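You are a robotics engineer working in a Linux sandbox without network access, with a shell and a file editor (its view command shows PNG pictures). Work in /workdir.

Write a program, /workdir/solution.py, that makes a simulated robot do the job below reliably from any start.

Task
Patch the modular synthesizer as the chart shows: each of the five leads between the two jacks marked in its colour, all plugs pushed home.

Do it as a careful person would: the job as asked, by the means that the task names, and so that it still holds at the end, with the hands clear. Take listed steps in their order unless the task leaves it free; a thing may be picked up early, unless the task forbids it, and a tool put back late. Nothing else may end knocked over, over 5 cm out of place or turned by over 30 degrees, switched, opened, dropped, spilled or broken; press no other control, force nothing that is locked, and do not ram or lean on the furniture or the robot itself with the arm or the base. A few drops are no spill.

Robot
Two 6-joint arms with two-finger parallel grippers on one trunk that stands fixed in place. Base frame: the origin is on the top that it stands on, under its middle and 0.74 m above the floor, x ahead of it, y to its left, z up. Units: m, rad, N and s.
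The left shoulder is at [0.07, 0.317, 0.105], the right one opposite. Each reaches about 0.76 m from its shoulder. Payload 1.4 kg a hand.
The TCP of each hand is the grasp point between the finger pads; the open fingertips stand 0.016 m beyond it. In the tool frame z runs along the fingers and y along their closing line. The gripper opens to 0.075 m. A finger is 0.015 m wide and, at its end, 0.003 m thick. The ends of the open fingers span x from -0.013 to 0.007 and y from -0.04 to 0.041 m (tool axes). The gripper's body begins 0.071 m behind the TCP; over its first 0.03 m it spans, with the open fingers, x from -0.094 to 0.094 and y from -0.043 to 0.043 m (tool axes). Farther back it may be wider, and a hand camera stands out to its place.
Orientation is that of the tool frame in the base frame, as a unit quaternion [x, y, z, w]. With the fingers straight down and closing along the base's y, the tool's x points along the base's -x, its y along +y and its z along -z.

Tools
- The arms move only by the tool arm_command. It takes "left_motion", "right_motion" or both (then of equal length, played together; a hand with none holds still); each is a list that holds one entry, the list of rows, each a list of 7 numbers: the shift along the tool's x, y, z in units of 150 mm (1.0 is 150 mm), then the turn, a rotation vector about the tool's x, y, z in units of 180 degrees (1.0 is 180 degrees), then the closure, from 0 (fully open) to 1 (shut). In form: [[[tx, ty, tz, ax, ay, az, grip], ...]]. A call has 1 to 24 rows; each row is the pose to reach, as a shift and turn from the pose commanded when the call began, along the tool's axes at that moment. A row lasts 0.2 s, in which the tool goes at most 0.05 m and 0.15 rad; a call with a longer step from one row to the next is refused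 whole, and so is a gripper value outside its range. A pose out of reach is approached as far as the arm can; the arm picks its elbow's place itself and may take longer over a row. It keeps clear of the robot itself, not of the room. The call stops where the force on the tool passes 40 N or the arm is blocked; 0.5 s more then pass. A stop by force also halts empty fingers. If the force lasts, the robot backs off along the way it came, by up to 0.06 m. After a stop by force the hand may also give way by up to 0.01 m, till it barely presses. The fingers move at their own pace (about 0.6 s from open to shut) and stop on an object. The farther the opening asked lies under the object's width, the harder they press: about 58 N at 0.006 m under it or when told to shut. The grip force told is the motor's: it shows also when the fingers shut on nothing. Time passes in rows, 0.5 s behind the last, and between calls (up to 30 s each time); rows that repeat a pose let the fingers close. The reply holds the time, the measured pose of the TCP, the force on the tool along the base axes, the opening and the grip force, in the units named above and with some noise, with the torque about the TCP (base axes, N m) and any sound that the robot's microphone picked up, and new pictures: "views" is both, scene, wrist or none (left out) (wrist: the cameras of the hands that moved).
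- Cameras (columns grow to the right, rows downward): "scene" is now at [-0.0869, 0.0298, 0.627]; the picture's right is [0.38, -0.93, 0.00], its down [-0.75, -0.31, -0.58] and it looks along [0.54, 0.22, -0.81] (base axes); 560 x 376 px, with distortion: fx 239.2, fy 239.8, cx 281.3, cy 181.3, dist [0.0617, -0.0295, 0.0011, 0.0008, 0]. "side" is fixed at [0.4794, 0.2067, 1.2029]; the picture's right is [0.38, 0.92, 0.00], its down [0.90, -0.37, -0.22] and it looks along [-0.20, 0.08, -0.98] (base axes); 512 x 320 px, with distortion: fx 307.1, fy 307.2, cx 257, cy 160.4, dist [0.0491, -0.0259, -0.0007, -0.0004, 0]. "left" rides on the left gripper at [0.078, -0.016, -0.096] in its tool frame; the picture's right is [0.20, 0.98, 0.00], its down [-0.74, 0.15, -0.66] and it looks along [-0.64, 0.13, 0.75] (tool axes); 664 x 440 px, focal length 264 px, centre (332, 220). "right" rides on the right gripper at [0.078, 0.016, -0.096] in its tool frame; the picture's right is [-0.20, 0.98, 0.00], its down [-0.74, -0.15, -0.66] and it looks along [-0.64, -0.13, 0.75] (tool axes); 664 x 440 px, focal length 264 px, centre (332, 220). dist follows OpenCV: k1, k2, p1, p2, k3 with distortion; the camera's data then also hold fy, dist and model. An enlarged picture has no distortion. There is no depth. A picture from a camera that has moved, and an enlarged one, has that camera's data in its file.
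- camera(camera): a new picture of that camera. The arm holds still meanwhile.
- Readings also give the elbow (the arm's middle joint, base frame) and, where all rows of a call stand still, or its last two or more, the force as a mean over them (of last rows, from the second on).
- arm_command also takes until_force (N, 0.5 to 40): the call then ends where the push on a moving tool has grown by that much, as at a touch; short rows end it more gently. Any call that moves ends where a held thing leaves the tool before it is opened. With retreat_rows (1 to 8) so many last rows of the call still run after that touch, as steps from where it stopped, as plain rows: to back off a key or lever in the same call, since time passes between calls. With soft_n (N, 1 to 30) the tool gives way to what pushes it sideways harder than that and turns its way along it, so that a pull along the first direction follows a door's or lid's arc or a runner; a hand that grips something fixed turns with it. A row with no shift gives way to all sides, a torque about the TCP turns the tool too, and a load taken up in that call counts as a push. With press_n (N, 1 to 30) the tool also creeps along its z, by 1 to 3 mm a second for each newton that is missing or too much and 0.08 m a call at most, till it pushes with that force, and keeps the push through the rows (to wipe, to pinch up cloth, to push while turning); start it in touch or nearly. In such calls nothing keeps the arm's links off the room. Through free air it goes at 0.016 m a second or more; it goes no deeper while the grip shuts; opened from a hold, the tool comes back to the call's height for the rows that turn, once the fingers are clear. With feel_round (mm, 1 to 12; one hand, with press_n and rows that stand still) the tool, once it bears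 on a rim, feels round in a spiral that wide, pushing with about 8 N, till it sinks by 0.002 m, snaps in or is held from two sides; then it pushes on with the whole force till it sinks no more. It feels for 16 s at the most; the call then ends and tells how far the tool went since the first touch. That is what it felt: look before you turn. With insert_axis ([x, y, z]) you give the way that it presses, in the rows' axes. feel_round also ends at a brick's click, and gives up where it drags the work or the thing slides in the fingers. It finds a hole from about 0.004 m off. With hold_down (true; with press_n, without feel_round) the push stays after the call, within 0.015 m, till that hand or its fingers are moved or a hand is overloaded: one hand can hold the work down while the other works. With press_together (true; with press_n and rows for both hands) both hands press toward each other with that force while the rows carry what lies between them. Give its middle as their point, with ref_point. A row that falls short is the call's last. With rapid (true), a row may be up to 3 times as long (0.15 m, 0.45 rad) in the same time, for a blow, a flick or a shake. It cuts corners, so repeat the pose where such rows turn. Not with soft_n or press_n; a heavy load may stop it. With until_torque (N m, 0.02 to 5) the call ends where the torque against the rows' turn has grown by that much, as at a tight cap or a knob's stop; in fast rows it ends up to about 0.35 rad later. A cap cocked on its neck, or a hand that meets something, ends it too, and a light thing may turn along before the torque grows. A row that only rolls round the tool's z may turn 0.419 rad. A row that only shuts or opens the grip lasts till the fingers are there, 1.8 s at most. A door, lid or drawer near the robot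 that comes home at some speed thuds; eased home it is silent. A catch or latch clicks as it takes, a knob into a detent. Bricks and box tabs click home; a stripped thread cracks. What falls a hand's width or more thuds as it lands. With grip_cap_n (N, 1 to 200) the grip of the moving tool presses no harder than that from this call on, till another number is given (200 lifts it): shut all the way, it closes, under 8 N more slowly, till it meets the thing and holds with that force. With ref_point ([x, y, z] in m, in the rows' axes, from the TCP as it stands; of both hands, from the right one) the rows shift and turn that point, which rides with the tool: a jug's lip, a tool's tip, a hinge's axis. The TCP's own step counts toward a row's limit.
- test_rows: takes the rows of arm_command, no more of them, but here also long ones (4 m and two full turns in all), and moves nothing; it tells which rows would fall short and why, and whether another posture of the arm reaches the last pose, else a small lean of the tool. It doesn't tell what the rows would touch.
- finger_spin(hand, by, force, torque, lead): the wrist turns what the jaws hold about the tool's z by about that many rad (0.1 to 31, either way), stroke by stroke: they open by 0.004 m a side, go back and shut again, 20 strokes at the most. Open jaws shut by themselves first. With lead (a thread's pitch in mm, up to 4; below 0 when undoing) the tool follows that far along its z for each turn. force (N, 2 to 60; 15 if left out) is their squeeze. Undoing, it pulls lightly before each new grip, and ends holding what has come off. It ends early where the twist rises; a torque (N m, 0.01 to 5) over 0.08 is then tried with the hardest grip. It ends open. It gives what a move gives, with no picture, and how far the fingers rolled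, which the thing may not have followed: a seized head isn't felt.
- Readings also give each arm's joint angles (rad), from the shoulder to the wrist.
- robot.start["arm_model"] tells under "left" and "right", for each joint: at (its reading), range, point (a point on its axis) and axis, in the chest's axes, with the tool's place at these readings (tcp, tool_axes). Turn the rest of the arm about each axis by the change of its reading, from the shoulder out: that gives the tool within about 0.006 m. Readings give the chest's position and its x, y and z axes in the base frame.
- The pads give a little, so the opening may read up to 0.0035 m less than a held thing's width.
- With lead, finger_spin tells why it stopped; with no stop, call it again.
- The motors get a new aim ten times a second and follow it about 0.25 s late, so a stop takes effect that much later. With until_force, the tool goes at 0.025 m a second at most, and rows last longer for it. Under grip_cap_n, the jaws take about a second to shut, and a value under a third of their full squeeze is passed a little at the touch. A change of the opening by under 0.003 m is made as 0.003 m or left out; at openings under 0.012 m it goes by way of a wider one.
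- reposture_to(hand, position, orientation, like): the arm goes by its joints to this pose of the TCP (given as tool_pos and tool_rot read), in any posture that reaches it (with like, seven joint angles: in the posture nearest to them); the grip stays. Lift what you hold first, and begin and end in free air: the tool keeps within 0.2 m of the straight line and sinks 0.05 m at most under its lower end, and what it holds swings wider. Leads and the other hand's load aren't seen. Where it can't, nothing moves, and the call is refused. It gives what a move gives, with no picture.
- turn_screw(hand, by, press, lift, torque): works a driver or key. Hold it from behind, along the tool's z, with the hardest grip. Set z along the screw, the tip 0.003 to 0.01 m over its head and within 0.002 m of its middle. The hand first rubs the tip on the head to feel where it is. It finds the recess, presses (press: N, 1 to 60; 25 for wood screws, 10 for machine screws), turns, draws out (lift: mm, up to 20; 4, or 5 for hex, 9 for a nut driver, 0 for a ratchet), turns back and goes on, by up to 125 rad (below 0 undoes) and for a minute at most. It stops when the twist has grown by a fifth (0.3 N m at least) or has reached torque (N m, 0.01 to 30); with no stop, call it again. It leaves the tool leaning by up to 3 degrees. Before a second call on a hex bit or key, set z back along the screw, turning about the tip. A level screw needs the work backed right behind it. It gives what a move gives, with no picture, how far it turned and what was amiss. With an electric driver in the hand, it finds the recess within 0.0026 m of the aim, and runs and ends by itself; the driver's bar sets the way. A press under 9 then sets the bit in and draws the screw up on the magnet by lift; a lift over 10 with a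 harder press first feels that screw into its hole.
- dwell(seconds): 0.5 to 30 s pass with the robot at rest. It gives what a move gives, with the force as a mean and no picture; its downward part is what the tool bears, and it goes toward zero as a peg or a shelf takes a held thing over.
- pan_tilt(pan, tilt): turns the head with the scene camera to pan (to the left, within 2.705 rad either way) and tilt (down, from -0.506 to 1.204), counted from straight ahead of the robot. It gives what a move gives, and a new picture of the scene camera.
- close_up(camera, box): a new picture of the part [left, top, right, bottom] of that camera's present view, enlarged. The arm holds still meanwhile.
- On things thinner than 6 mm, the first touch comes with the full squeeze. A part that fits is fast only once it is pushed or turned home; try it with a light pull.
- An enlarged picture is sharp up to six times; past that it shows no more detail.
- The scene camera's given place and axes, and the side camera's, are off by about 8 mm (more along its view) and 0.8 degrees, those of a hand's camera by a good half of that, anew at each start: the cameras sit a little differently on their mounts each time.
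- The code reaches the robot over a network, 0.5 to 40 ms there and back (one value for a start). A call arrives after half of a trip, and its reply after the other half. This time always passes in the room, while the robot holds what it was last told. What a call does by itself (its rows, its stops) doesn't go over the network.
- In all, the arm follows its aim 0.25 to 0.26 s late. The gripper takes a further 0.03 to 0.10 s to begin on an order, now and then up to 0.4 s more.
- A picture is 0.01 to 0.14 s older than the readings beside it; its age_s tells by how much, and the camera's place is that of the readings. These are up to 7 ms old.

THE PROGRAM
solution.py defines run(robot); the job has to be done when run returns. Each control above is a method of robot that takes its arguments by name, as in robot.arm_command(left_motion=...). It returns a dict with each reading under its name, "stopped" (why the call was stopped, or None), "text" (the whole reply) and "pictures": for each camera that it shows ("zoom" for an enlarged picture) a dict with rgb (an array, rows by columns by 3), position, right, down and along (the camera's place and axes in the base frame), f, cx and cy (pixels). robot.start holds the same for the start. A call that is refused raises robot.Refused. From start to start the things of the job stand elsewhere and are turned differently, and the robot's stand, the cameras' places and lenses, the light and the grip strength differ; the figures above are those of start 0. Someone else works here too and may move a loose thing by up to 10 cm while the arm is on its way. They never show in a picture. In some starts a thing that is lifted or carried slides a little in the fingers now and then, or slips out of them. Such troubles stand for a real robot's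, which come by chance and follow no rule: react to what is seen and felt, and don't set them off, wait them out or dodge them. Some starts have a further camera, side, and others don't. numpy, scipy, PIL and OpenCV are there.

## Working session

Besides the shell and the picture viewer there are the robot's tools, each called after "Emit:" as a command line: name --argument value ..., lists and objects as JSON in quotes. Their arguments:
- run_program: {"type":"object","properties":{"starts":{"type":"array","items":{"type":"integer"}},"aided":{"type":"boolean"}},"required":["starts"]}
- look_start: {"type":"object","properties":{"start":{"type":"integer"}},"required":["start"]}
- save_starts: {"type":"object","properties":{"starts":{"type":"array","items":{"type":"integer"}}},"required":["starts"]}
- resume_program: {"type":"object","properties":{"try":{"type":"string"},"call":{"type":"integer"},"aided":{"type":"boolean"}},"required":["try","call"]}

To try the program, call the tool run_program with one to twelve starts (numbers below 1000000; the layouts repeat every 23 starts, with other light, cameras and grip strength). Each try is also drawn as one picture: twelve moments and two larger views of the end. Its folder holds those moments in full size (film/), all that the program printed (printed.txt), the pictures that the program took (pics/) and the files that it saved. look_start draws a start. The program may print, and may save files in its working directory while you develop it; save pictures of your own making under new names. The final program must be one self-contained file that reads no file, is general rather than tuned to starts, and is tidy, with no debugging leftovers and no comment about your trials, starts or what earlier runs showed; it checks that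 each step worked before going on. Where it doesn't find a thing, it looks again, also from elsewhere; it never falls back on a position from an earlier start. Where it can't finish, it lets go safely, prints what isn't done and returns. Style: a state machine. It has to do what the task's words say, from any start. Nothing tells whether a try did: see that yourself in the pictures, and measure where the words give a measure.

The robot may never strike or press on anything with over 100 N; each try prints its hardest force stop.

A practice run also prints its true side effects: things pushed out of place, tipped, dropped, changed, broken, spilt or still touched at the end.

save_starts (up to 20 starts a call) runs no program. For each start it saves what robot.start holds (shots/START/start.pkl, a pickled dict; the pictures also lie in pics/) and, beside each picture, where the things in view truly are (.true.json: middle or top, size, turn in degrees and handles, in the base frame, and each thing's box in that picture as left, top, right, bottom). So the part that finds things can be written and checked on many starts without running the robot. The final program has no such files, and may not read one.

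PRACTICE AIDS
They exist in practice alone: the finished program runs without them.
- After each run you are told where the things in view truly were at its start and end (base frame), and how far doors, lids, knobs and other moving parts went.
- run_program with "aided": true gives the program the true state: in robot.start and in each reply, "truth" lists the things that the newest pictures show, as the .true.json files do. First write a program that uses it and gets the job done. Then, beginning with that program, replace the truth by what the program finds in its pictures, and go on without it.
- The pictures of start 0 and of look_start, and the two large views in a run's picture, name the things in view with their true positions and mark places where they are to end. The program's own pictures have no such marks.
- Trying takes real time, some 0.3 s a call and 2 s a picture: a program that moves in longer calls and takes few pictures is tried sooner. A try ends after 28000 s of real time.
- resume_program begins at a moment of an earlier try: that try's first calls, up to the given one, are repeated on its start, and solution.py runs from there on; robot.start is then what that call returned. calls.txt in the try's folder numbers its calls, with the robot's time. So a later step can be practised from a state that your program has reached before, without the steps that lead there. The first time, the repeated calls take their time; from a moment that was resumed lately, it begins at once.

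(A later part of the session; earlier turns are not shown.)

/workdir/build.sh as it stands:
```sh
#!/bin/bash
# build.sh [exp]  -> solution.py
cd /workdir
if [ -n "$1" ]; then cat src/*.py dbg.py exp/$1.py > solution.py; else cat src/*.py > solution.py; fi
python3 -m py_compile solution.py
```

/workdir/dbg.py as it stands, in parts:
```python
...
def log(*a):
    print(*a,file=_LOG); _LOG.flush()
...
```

```bash
cd /workdir
ls runs/013_start2; cut -c1-230 runs/013_start2/log.txt | grep -v "^    l  t.*o 0.0" | head -120
```

```text
calls.txt
film
film.png
log.txt
pics
printed.txt
solution.py
== survey None call 0 t0
      route 9 gap 0.118 top 0.18
      route 12 gap 0.085 top 0.22
    r  t7.3 p [ 0.274 -0.356  0.221] z [ 0.33 -0.09 -0.94] f164 err [1.1 1.  0.6] F [ 1.2 -0.5  1.5] o 0.0751 0.1
      pic call 3 pan_tilt 
      pic call 4 close_up scene
      panel [0.2094 0.2032 0.0715] [-0.1  0.2 -1. ] 15
== choose_lead None call 4 t9
== search yellow call 4 t9
      pic call 5 pan_tilt  ('y', [0.252, -0.172, 0.007], 90) ('y', [0.286, -0.194, 0.007], 90)
      pic call 6 close_up scene ('y', [0.252, -0.172, 0.007], 90) ('y', [0.286, -0.194, 0.007], 90)
      loose ['yellow [ 0.2808 -0.2015  0.0067] ax[0.56 0.83 0.  ] dir55 pitch89 s0.56', 'yellow [ 0.2473 -0.1792  0.0068] ax[0.55 0.84 0.  ] dir56 pitch89 s0.48']
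      grip ('left', True, 'yellow [ 0.2473 -0.1792  0.0068] ax[0.55 0.84 0.  ] dir56 pitch89 s0.48', array([ 0.02, -0.22, -0.98]), 55)
== approach yellow call 6 t11
      route 72 gap 0.030 top 0.19
      pic call 10 close_up left ('y', [0.252, -0.172, 0.007], 90) ('y', [0.286, -0.194, 0.007], 90)
      loose ['yellow [ 0.2501 -0.182   0.0103] ax[ 0.58  0.81 -0.04] dir54 pitch93 s0.81', 'yellow [ 0.2814 -0.2137  0.0012] ax[0.49 0.87 0.01] dir60 pitch89 s0.56']
      grip ('left', True, 'yellow [ 0.2501 -0.182   0.0103] ax[ 0.58  0.81 -0.04] dir54 pitch93 s0.81', array([ 0.01, -0.22, -0.98]), 53)
      pic call 12 close_up left ('y', [0.252, -0.172, 0.007], 90) ('y', [0.286, -0.194, 0.007], 90)
      loose ['yellow [ 0.2509 -0.182   0.0107] ax[ 0.58  0.82 -0.04] dir54 pitch94 s0.90', 'yellow [ 0.2844 -0.209   0.0056] ax[ 0.56  0.83 -0.  ] dir55 pitch90 s0.53']
      grip ('left', True, 'yellow [ 0.2509 -0.182   0.0107] ax[ 0.58  0.82 -0.04] dir54 pitch94 s0.90', array([ 0.01, -0.22, -0.98]), 53)
== take yellow call 14 t31
    l FAILED t36.1 p [ 0.249 -0.165  0.077] z [ 0.01 -0.21 -0.98] f53 err [0. 0. 0.] F [-0.4 -1.2  0.4] o 0.0 36.3 stopped in row 5 (left hand): the held thing left the tool; the commanded pose is now the measured one
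== approach yellow call 20 t38
      route 1 gap 0.053 top 0.08
      pic call 22 close_up left ('y', [0.255, -0.163, 0.007], 90) ('y', [0.286, -0.194, 0.007], 90)
      loose ['yellow [ 0.2529 -0.1723  0.0114] ax[ 0.59  0.8  -0.03] dir53 pitch92 s0.85', 'yellow [ 0.2809 -0.215   0.0012] ax[ 0.5   0.87 -0.  ] dir59 pitch90 s0.62']
      grip ('left', True, 'yellow [ 0.2529 -0.1723  0.0114] ax[ 0.59  0.8  -0.03] dir53 pitch92 s0.85', array([ 0.11, -0.08, -0.99]), 53)
      pic call 24 close_up left ('y', [0.255, -0.163, 0.007], 90) ('y', [0.286, -0.194, 0.007], 90)
      loose ['yellow [ 0.2517 -0.1722  0.0119] ax[ 0.59  0.8  -0.04] dir53 pitch93 s0.98']
      grip ('left', True, 'yellow [ 0.2517 -0.1722  0.0119] ax[ 0.59  0.8  -0.04] dir53 pitch93 s0.98', array([ 0.11, -0.08, -0.99]), 53)
== take yellow call 26 t42
== turn_plug yellow call 30 t47
      pic call 31 close_up left ('y', [0.252, -0.159, 0.064], 88) ('y', [0.289, -0.196, 0.007], 90)
      held yellow [-0.0015  0.0026  0.0125] ax[1.   0.03 0.04] dir1 pitch87 s0.78 tip [0.046  0.0038 0.0145]
      route 22 gap 0.019 top 0.10
      pic call 37 close_up left ('y', [0.264, 0.004, 0.088], 21) ('y', [0.3, -0.158, 0.008], 82)
      held yellow [-0.0046  0.0031  0.016 ] ax[ 0.71 -0.01  0.71] dir0 pitch45 s0.82 tip [0.0291 0.0027 0.0495]
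      route 3 gap 0.015 top 0.11
      pic call 43 close_up left ('y', [0.262, 0.008, 0.089], 18) ('y', [0.299, -0.158, 0.008], 82)
      held yellow [-0.0042  0.0027  0.0153] ax[0.47 0.01 0.88] dir1 pitch27 s0.78 tip [0.0179 0.0033 0.0573]
      route 1 gap 0.019 top 0.11
      pic call 49 close_up left ('y', [0.262, 0.01, 0.086], 15) ('y', [0.303, -0.146, 0.008], 82)
      held yellow [-0.0044  0.0027  0.0151] ax[0.41 0.01 0.91] dir1 pitch24 s0.77 tip [0.0153 0.0033 0.0583]
== carry yellow call 49 t73
      route 17 gap 0.018 top 0.19
== g yellow call 51 t78
      pic call 52 close_up left ('y', [0.205, 0.206, 0.122], 6) ('y', [0.295, -0.045, 0.011], 76)
      held yellow [-0.0039  0.0025  0.0141] ax[0.42 0.02 0.91] dir2 pitch24 s0.77 tip [0.0159 0.0033 0.0573]
      pic call 53 camera left ('y', [0.205, 0.205, 0.122], 6) ('y', [0.295, -0.045, 0.011], 76)
      panel [0.2148 0.2035 0.0659] [-1.4  0.5 -3.1] 9
      pic call 55 camera left ('y', [0.213, 0.204, 0.113], 4) ('y', [0.295, -0.045, 0.011], 78)
      panel [0.2152 0.2045 0.0659] [-1.4  0.5 -2.9] 9
      pic call 57 camera left ('y', [0.213, 0.206, 0.108], 5) ('y', [0.295, -0.045, 0.01], 78)
      panel [0.2153 0.2045 0.0661] [-1.4  0.4 -2.8] 9
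      miss [ 0.2 -0.1  4.6]
== push yellow call 57 t80
== let_go yellow call 64 t89
      pic call 67 pan_tilt  ('y', [0.213, 0.204, 0.088], 1) ('y', [0.295, -0.045, 0.008], 82)
      pic call 68 close_up scene ('y', [0.213, 0.204, 0.088], 1) ('y', [0.295, -0.045, 0.008], 82)
== choose_lead yellow call 68 t94
== search yellow call 68 t94
      route 14 gap 0.095 top 0.27
      pic call 70 pan_tilt  ('y', [0.213, 0.204, 0.088], 1) ('y', [0.295, -0.045, 0.008], 82)
      pic call 71 close_up scene ('y', [0.213, 0.204, 0.088], 1) ('y', [0.295, -0.045, 0.008], 82)
      loose ['yellow [ 0.2929 -0.0362  0.0066] ax[ 0.56 -0.83 -0.03] dir-56 pitch92 s0.60']
      grip ('right', False, 'yellow [ 0.2929 -0.0362  0.0066] ax[ 0.56 -0.83 -0.03] dir-56 pitch92 s0.60', array([ 0.,  0., -1.]), 123)
== approach yellow call 71 t101
      route 15 gap 0.051 top 0.21
    r  t105.8 p [ 0.292 -0.034  0.084] z [-0.  0. -1.] f123 err [0.2 0.1 3.2] F [-1.  -1.5 -0.7] o 0.0329 0.0
      pic call 73 close_up right ('y', [0.213, 0.204, 0.088], 1) ('y', [0.295, -0.045, 0.008], 82)
      loose ['yellow [ 0.2883 -0.028   0.0128] ax[ 0.64 -0.77 -0.08] dir-50 pitch96 s0.81']
      grip ('right', False, 'yellow [ 0.2883 -0.028   0.0128] ax[ 0.64 -0.77 -0.08] dir-50 pitch96 s0.81', array([ 0.,  0., -1.]), 129)
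    r  t107.0 p [ 0.289 -0.024  0.042] z [ 0.    0.01 -1.  ] f128 err [2.4 1.4 3.5] F [0.4 0.5 1.2] o 0.0329 0.0
      pic call 75 close_up right ('y', [0.213, 0.204, 0.088], 1) ('y', [0.295, -0.045, 0.008], 82)
      loose ['yellow [ 0.2877 -0.0278  0.0152] ax[ 0.61 -0.77 -0.19] dir-51 pitch106 s0.87']
      grip ('right', False, 'yellow [ 0.2877 -0.0278  0.0152] ax[ 0.61 -0.77 -0.19] dir-51 pitch106 s0.87', array([ 0.,  0., -1.]), 128)
    r  t108.0 p [ 0.288 -0.024  0.042] z [-0.  0. -1.] f128 err [1.7 1.8 0.9] F [-0.7 -0.9 -0.2] o 0.0329 0.1
    r  t108.8 p [ 0.285 -0.026  0.04 ] z [-0.01 -0.01 -1.  ] f128 err [ 0.9  0.8 -0.4] F [ 1.2  0.  -0.7] o 0.0329 0.1
== take yellow call 77 t109
    r  t110.1 p [ 0.285 -0.026  0.02 ] z [ 0.  0. -1.] f128 err [1.2 1.1 5.7] F [ 0.3 -0.4  5.2] o 0.0326 0.1
    r  t110.8 p [ 0.285 -0.026  0.02 ] z [ 0.  0. -1.] f128 err [0.9 1.2 2.8] F [ 0.7 -0.2  2.4] o 0.0329 0.0
    r  t112.2 p [ 0.285 -0.026  0.02 ] z [ 0.  0. -1.] f128 err [1.3 1.2 2.5] F [-0.2 -0.3  1.5] o 0.0126 53.2
    r  t113.7 p [ 0.286 -0.027  0.082] z [-0.01 -0.01 -1.  ] f128 err [ 0.7 -1.3 -2.4] F [-2.2 -1.6 -3.6] o 0.0126 53.6
== lay_down yellow call 81 t114
      drop None
      route 1 gap 0.042 top 0.08
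    r  t115.1 p [ 0.286 -0.026  0.082] z [-0.01 -0.01 -1.  ] f128 err [ 0.2 -0.9 -2.5] F [ 0.6 -0.1 -0.5] o 0.0126 53.3
    r  t116.0 p [ 0.287 -0.024  0.043] z [-0. -0. -1.] f128 err [1.1 1.1 2.1] F [0.9 0.1 1.6] o 0.0126 52.4
    r  t117.4 p [ 0.286 -0.024  0.02 ] z [-0. -0. -1.] f128 err [0.6 1.2 4.8] F [-0.4 -0.9  3.1] o 0.0126 53.0
    r  t118.1 p [ 0.287 -0.025  0.02 ] z [-0. -0. -1.] f128 err [1.  0.7 2.9] F [1.4 0.1 0.9] o 0.0126 52.6
    r  t119.1 p [ 0.282 -0.029  0.021] z [-0.02 -0.01 -1.  ] f128 err [-4.3 -3.1  3.2] F [-0.3 -0.1  2.6] o 0.0326 0.1
    r  t120.2 p [ 0.285 -0.025  0.083] z [-0.01 -0.   -1.  ] f128 err [-1.   0.4 -1.3] F [-1.6 -1.3 -1.9] o 0.0326 0.0
      route 16 gap 0.062 top 0.22
    r  t124.0 p [ 0.275 -0.355  0.221] z [ 0.33 -0.09 -0.94] f165 err [2.3 2.2 1. ] F [ 0.5  1.2 -0.6] o 0.0326 0.1
      grip ('right', False, 'yellow [ 0.2877 -0.0278  0.0152] ax[ 0.61 -0.77 -0.19] dir-51 pitch106 s1.00', array([ 0.,  0., -1.]), 128)
== approach yellow call 88 t124
      route 16 gap 0.042 top 0.21
    r  t127.9 p [ 0.285 -0.027  0.085] z [-0.01  0.   -1.  ] f128 err [-0.4 -1.9  0.7] F [-2.1 -3.3 -1.1] o 0.0326 0.1
      pic call 90 close_up right ('y', [0.213, 0.204, 0.088], 1) ('y', [0.303, -0.047, 0.011], 76)
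      loose ['yellow [ 0.2989 -0.0343  0.0147] ax[ 0.7  -0.71 -0.05] dir-45 pitch93 s0.62']
      grip ('right', False, 'yellow [ 0.2989 -0.0343  0.0147] ax[ 0.7  -0.71 -0.05] dir-45 pitch93 s0.62', array([ 0.,  0., -1.]), 134)
    r  t129.2 p [ 0.296 -0.032  0.042] z [-0.  0. -1.] f134 err [-1.2  0.   1.1] F [ 0.5 -0.1  1.4] o 0.0326 0.0
      pic call 92 close_up right ('y', [0.213, 0.204, 0.088], 1) ('y', [0.303, -0.047, 0.011], 76)
      loose ['yellow [ 0.2973 -0.0345  0.0155] ax[ 0.69 -0.71 -0.14] dir-45 pitch101 s0.74']
      grip ('right', False, 'yellow [ 0.2973 -0.0345  0.0155] ax[ 0.69 -0.71 -0.14] dir-45 pitch101 s0.74', array([ 0.,  0., -1.]), 134)
    r  t130.3 p [ 0.295 -0.033  0.042] z [-0. -0. -1.] f134 err [-0.5 -0.4  0.3] F [-1.2  0.5 -0.2] o 0.0326 0.0
    r  t131.0 p [ 0.296 -0.033  0.042] z [-0. -0. -1.] f133 err [-0.2 -0.8  0.5] F [-1.   0.1  0.6] o 0.0326 0.1
== take yellow call 94 t131
    r  t132.3 p [ 0.297 -0.031  0.02 ] z [ 0.  0. -1.] f133 err [1.5 1.  4.7] F [ 0.8 -0.2  5. ] o 0.0326 0.2
    r  t133.1 p [ 0.297 -0.031  0.02 ] z [ 0.  0. -1.] f133 err [1.5 0.8 2.8] F [0.5 0.8 2. ] o 0.0326 0.0
    r  t134.4 p [ 0.299 -0.029  0.02 ] z [ 0.01  0.01 -1.  ] f133 err [3.3 3.3 2.5] F [0.6 0.3 0.7] o 0.0126 53.2
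    r  t135.9 p [ 0.296 -0.032  0.079] z [-0.01 -0.01 -1.  ] f133 err [ 0.5  0.4 -5.1] F [-0.4 -0.6 -2.2] o 0.0126 53.5
== lay_down yellow call 98 t136
      drop yellow [ 0.1654 -0.018   0.007 ] ax[0.81 0.59 0.  ] dir36 pitch90 s0.00
      route 21 gap 0.027 top 0.11
    r  t142.9 p [ 0.143 -0.031  0.08 ] z [ 0.28  0.21 -0.94] f-144 err [1.5 4.1 2.2] F [1.  1.9 2.2] o 0.0126 52.6
    r  t143.8 p [ 0.153 -0.023  0.04 ] z [ 0.28  0.21 -0.94] f-144 err [-0.6  3.8  2.9] F [ 0.2 -0.8  0.4] o 0.0126 53.1
    r  t145.2 p [ 0.16  -0.02   0.023] z [ 0.28  0.21 -0.94] f-144 err [-1.3  1.3  9.8] F [-1.6 -2.4  8.1] o 0.0126 52.8
    r  t145.9 p [ 0.16  -0.02   0.023] z [ 0.28  0.21 -0.94] f-144 err [0.6 2.7 4. ] F [-0.7 -0.5  2.5] o 0.0126 53.0
```

View /workdir/runs/013_start2/film.png

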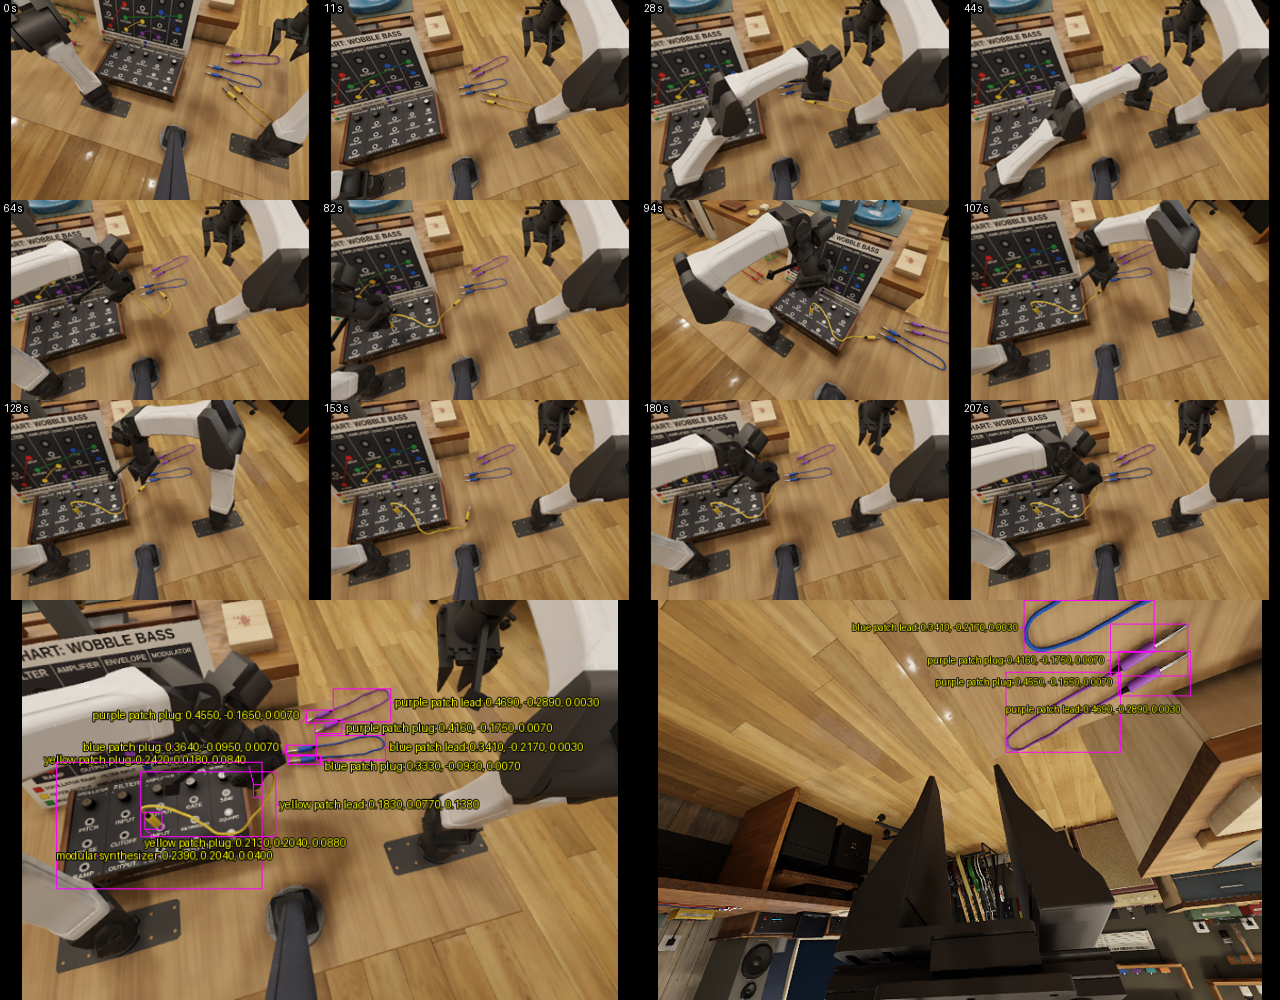

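```bash
cd /workdir && f=runs/013_start2/log.txt; sed -n '/== take yellow call 14/,/== approach/p' $f | cut -c1-170; sed -n '/== turn_plug yellow call 30/,/call 37/p' $f | cut -c1-170;  sed -n '/== push/,/== choose/p' $f | cut -c1-170; tail -42 $f | cut -c1-170
```

```text
== take yellow call 14 t31
    l  t32.0 p [ 0.253 -0.179  0.024] z [ 0.02 -0.23 -0.97] f53 err [-0.4  0.7 10. ] F [-0.6 -0.8  4.8] o 0.0337 0.2
    l  t32.7 p [ 0.252 -0.179  0.024] z [ 0.01 -0.23 -0.97] f53 err [-1.  -1.1  3.5] F [ 2.5 -6.3  2.6] o 0.0337 0.1
    l  t34.1 p [ 0.253 -0.178  0.024] z [ 0.02 -0.23 -0.97] f53 err [-0.3  0.1  2.9] F [ 0.1 -1.8  1.9] o 0.0126 52.9
    l FAILED t36.1 p [ 0.249 -0.165  0.077] z [ 0.01 -0.21 -0.98] f53 err [0. 0. 0.] F [-0.4 -1.2  0.4] o 0.0 36.3 stopped in row 5 (left hand): the held thing left the t
    l  t37.0 p [ 0.25  -0.165  0.077] z [ 0.01 -0.21 -0.98] f53 err [0.2 0.1 0. ] F [-0.1 -0.2  0.3] o 0.0329 0.2
    l  t38.4 p [ 0.251 -0.163  0.075] z [ 0.01 -0.21 -0.98] f53 err [-0.7  0.7 -5.9] F [ 0.1  1.2 -1.8] o 0.0329 0.1
== approach yellow call 20 t38
== turn_plug yellow call 30 t47
      pic call 31 close_up left ('y', [0.252, -0.159, 0.064], 88) ('y', [0.289, -0.196, 0.007], 90)
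      held yellow [-0.0015  0.0026  0.0125] ax[1.   0.03 0.04] dir1 pitch87 s0.78 tip [0.046  0.0038 0.0145]
      route 22 gap 0.019 top 0.10
    l  t52.5 p [ 0.262 -0.016  0.085] z [-0.01 -0.56 -0.83] f88 err [-1.3  0.1 -1.6] F [ 2.4 -3.5  0.7] o 0.0126 53.1
    l  t53.7 p [ 0.261 -0.016  0.084] z [-0.01 -0.56 -0.83] f88 err [-1.9  0.4 -2.7] F [ 0.7 -0.6  0.9] o 0.0129 10.8
    l  t57.3 p [0.265 0.03  0.115] z [-0.01 -0.44 -0.9 ] f87 err [  0.9 -14.9   5.3] F [-1.2 -1.2  0.1] o 0.0133 10.3
    l  t58.2 p [0.265 0.031 0.115] z [-0.01 -0.43 -0.9 ] f88 err [  1.2 -14.4   5. ] F [-1.7 -1.5  0.3] o 0.0126 52.6
    l  t59.1 p [0.264 0.008 0.11 ] z [-0.   -0.38 -0.92] f88 err [ 0.2 -2.1  0.2] F [0.3 0.1 0.1] o 0.0126 53.6
      pic call 37 close_up left ('y', [0.264, 0.004, 0.088], 21) ('y', [0.3, -0.158, 0.008], 82)
== push yellow call 57 t80
    l  t81.9 p [0.212 0.212 0.115] z [ 0.11 -0.43 -0.9 ] f108 err [ 1.2 -1.4  2.5] F [-0.1  0.7  3.2] o 0.0126 53.0
    l  t83.4 p [0.211 0.212 0.109] z [ 0.13 -0.44 -0.89] f108 err [ 0.2 -0.3 14.5] F [-3.9  2.9 15. ] o 0.0126 53.0
    l  t84.5 p [0.21  0.212 0.108] z [ 0.14 -0.44 -0.89] f109 err [-0.5 -0.4 19.5] F [-2.8  6.2 18.1] o 0.0126 53.3
    l  t85.7 p [0.21  0.212 0.107] z [ 0.14 -0.44 -0.89] f109 err [-0.5 -0.2 24.5] F [-4.1  4.7 23.9] o 0.0126 53.2
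    l  t86.8 p [0.209 0.212 0.105] z [ 0.14 -0.45 -0.88] f109 err [-1.7  0.2 28.3] F [-5.9  9.6 28.2] o 0.0126 52.7
    l  t88.0 p [0.209 0.212 0.104] z [ 0.15 -0.45 -0.88] f109 err [-1.9  0.3 33.1] F [-7.6  9.9 33.3] o 0.0126 53.0
    l  t88.9 p [0.211 0.213 0.107] z [ 0.12 -0.44 -0.89] f108 err [-0.2 -0.   5.2] F [-4.5  1.9  3.8] o 0.0126 53.2
== let_go yellow call 64 t89
    l  t90.2 p [0.211 0.213 0.107] z [ 0.12 -0.44 -0.89] f108 err [-0.2  0.1  5.3] F [-0.3  0.1 -0.6] o 0.0274 0.0
    l  t92.4 p [0.211 0.213 0.211] z [ 0.13 -0.44 -0.89] f108 err [ 0.3  0.6 -1.1] F [-1.4 -2.  -3.4] o 0.0274 0.0
      pic call 67 pan_tilt  ('y', [0.213, 0.204, 0.088], 1) ('y', [0.295, -0.045, 0.008], 82)
      pic call 68 close_up scene ('y', [0.213, 0.204, 0.088], 1) ('y', [0.295, -0.045, 0.008], 82)
== choose_lead yellow call 68 t94
      grip ('left', True, 'yellow [ 0.1607 -0.0391  0.0102] ax[ 0.89 -0.45 -0.01] dir-26 pitch90 s0.98', array([ 0.,  0., -1.]), -8)
    l  t166.5 p [ 0.164 -0.039  0.038] z [-0.  0. -1.] f-9 err [-0.2  0.6  0.4] F [-0.8  0.7 -0.8] o 0.0337 0.0
    l  t167.2 p [ 0.163 -0.04   0.039] z [-0. -0. -1.] f-8 err [-0.5 -0.2  1.3] F [-0.7 -1.1  1.4] o 0.0337 0.0
== take yellow call 116 t167
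    l  t168.6 p [ 0.164 -0.042  0.018] z [-0.   -0.01 -1.  ] f-8 err [-0.  -2.   6.7] F [ 0.3 -1.5  5.6] o 0.0333 0.1
    l  t169.3 p [ 0.164 -0.042  0.018] z [-0.   -0.01 -1.  ] f-8 err [-0.3 -1.9  2.7] F [ 0.7 -1.5  1.8] o 0.0337 0.2
    l  t170.6 p [ 0.164 -0.043  0.019] z [ 0.   -0.01 -1.  ] f-8 err [ 0.3 -2.4  2.8] F [-0.3  0.2  1.7] o 0.0126 53.0
    l  t172.2 p [ 0.163 -0.038  0.078] z [-0.    0.01 -1.  ] f-8 err [-0.5  1.2 -3.3] F [-0.6  2.  -0.7] o 0.0126 52.7
== turn_plug yellow call 120 t172
      pic call 121 close_up left ('y', [0.213, 0.204, 0.088], 1) ('y', [0.171, -0.038, 0.066], 89)
      held yellow [-0.0022  0.0027  0.0099] ax[1.   0.01 0.06] dir0 pitch86 s0.93 tip [0.0452 0.0031 0.0127]
      route 7 gap 0.019 top 0.08
    l  t175.7 p [ 0.242 -0.016  0.082] z [-0.01 -0.57 -0.82] f88 err [-0.8  0.  -2.8] F [ 1.7 -4.5  0.5] o 0.0126 52.4
    l  t177.0 p [ 0.242 -0.016  0.082] z [-0.02 -0.57 -0.82] f89 err [-0.8  0.2 -2.7] F [ 0.5 -0.4 -0.1] o 0.0129 11.5
    l  t180.5 p [0.244 0.025 0.113] z [-0.02 -0.45 -0.89] f87 err [  0.7 -19.6   6.1] F [-0.1 -3.2 -0.4] o 0.0133 10.2
    l  t181.4 p [0.244 0.025 0.113] z [-0.02 -0.45 -0.89] f87 err [  0.7 -19.6   6.1] F [-1.5 -1.5  0. ] o 0.0126 52.5
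    l  t182.4 p [0.244 0.007 0.105] z [-0.01 -0.38 -0.92] f88 err [ 0.5 -2.1 -1.7] F [-1.8  4.2 -1.9] o 0.0126 53.0
      pic call 127 close_up left ('y', [0.213, 0.204, 0.088], 1) ('y', [0.244, 0.006, 0.087], 30)
      held yellow [-0.0031  0.0027  0.0107] ax[0.77 0.   0.64] dir0 pitch50 s0.92 tip [0.0333 0.0028 0.0412]
      route 3 gap 0.011 top 0.10
    l  t183.7 p [ 0.243 -0.006  0.095] z [-0.   -0.26 -0.97] f88 err [-0.2  1.9 -1.4] F [-0.1  2.1 -1.6] o 0.0126 53.4
    l  t184.9 p [ 0.243 -0.006  0.096] z [-0.01 -0.25 -0.97] f88 err [-0.1  1.9 -0.6] F [-0.3  1.6 -0.7] o 0.0129 12.3
    l  t188.6 p [0.244 0.023 0.109] z [-0.01 -0.33 -0.94] f88 err [  0.4 -20.3   1.9] F [ 0.5 -3.8  0. ] o 0.0129 10.3
    l  t189.5 p [0.244 0.023 0.109] z [-0.01 -0.33 -0.94] f87 err [  0.3 -20.2   1.9] F [-0.1 -4.4 -0.2] o 0.0126 53.1
    l  t190.5 p [0.242 0.008 0.108] z [-0.01 -0.26 -0.96] f88 err [-0.8 -0.1  0.3] F [-2.2  3.4 -2.2] o 0.0126 53.0
      pic call 133 close_up left ('y', [0.213, 0.204, 0.088], 1) ('y', [0.242, 0.007, 0.088], 31)
      held yellow [-0.0043  0.003   0.0124] ax[ 0.74 -0.01  0.67] dir0 pitch47 s0.62 tip [0.0309 0.0027 0.0443]
      route 1 gap 0.019 top 0.10
    l  t191.4 p [ 0.242 -0.005  0.098] z [-0.01 -0.26 -0.97] f88 err [-0.4  0.1 -0.3] F [-2.   3.8 -3.2] o 0.0126 52.9
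    l  t192.6 p [ 0.242 -0.005  0.098] z [-0.01 -0.25 -0.97] f88 err [-0.4  0.2 -0.6] F [ 0.5  0.2 -0.3] o 0.0129 12.0
    l  t196.3 p [0.244 0.027 0.11 ] z [-0.01 -0.34 -0.94] f87 err [  0.7 -21.6   2. ] F [ 0.1 -4.3 -0.4] o 0.0129 10.3
    l  t197.2 p [0.244 0.027 0.11 ] z [-0.01 -0.34 -0.94] f87 err [  0.7 -21.6   2. ] F [ 0.  -5.5 -0.3] o 0.0126 53.0
    l  t198.2 p [0.242 0.012 0.108] z [-0.01 -0.26 -0.97] f88 err [-0.9 -1.7 -0.5] F [-1.3  3.7 -1.4] o 0.0126 53.5
      pic call 139 close_up left ('y', [0.213, 0.204, 0.088], 1) ('y', [0.242, 0.01, 0.088], 27)
      held yellow [-0.0047  0.003   0.0126] ax[ 0.7  -0.01  0.72] dir0 pitch44 s0.62 tip [0.0284 0.0026 0.0466]
      route 6 gap 0.006 top 0.11
    l  t200.2 p [0.242 0.017 0.102] z [-0.02 -0.57 -0.82] f88 err [-0.8 -0.3 -0.6] F [ 3.9 -2.7  1.5] o 0.0126 53.0
    l  t201.4 p [0.243 0.018 0.102] z [-0.01 -0.57 -0.82] f88 err [-0.4  0.5 -1. ] F [-0.3 -1.  -0.1] o 0.0129 11.8
    l  t204.8 p [0.244 0.036 0.111] z [-0.02 -0.46 -0.89] f87 err [  0.  -21.    6.6] F [-0.9 -2.1  0.1] o 0.0129 11.1
    l  t205.7 p [0.244 0.036 0.111] z [-0.01 -0.46 -0.89] f87 err [ -0.1 -21.1   6.7] F [-0.9 -3.2 -0.9] o 0.0126 52.9
    l  t206.7 p [0.242 0.023 0.103] z [-0.01 -0.38 -0.93] f88 err [-1.6  0.7 -1. ] F [-3.1  5.  -3.2] o 0.0126 53.0
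HITCH the plug does not turn
```

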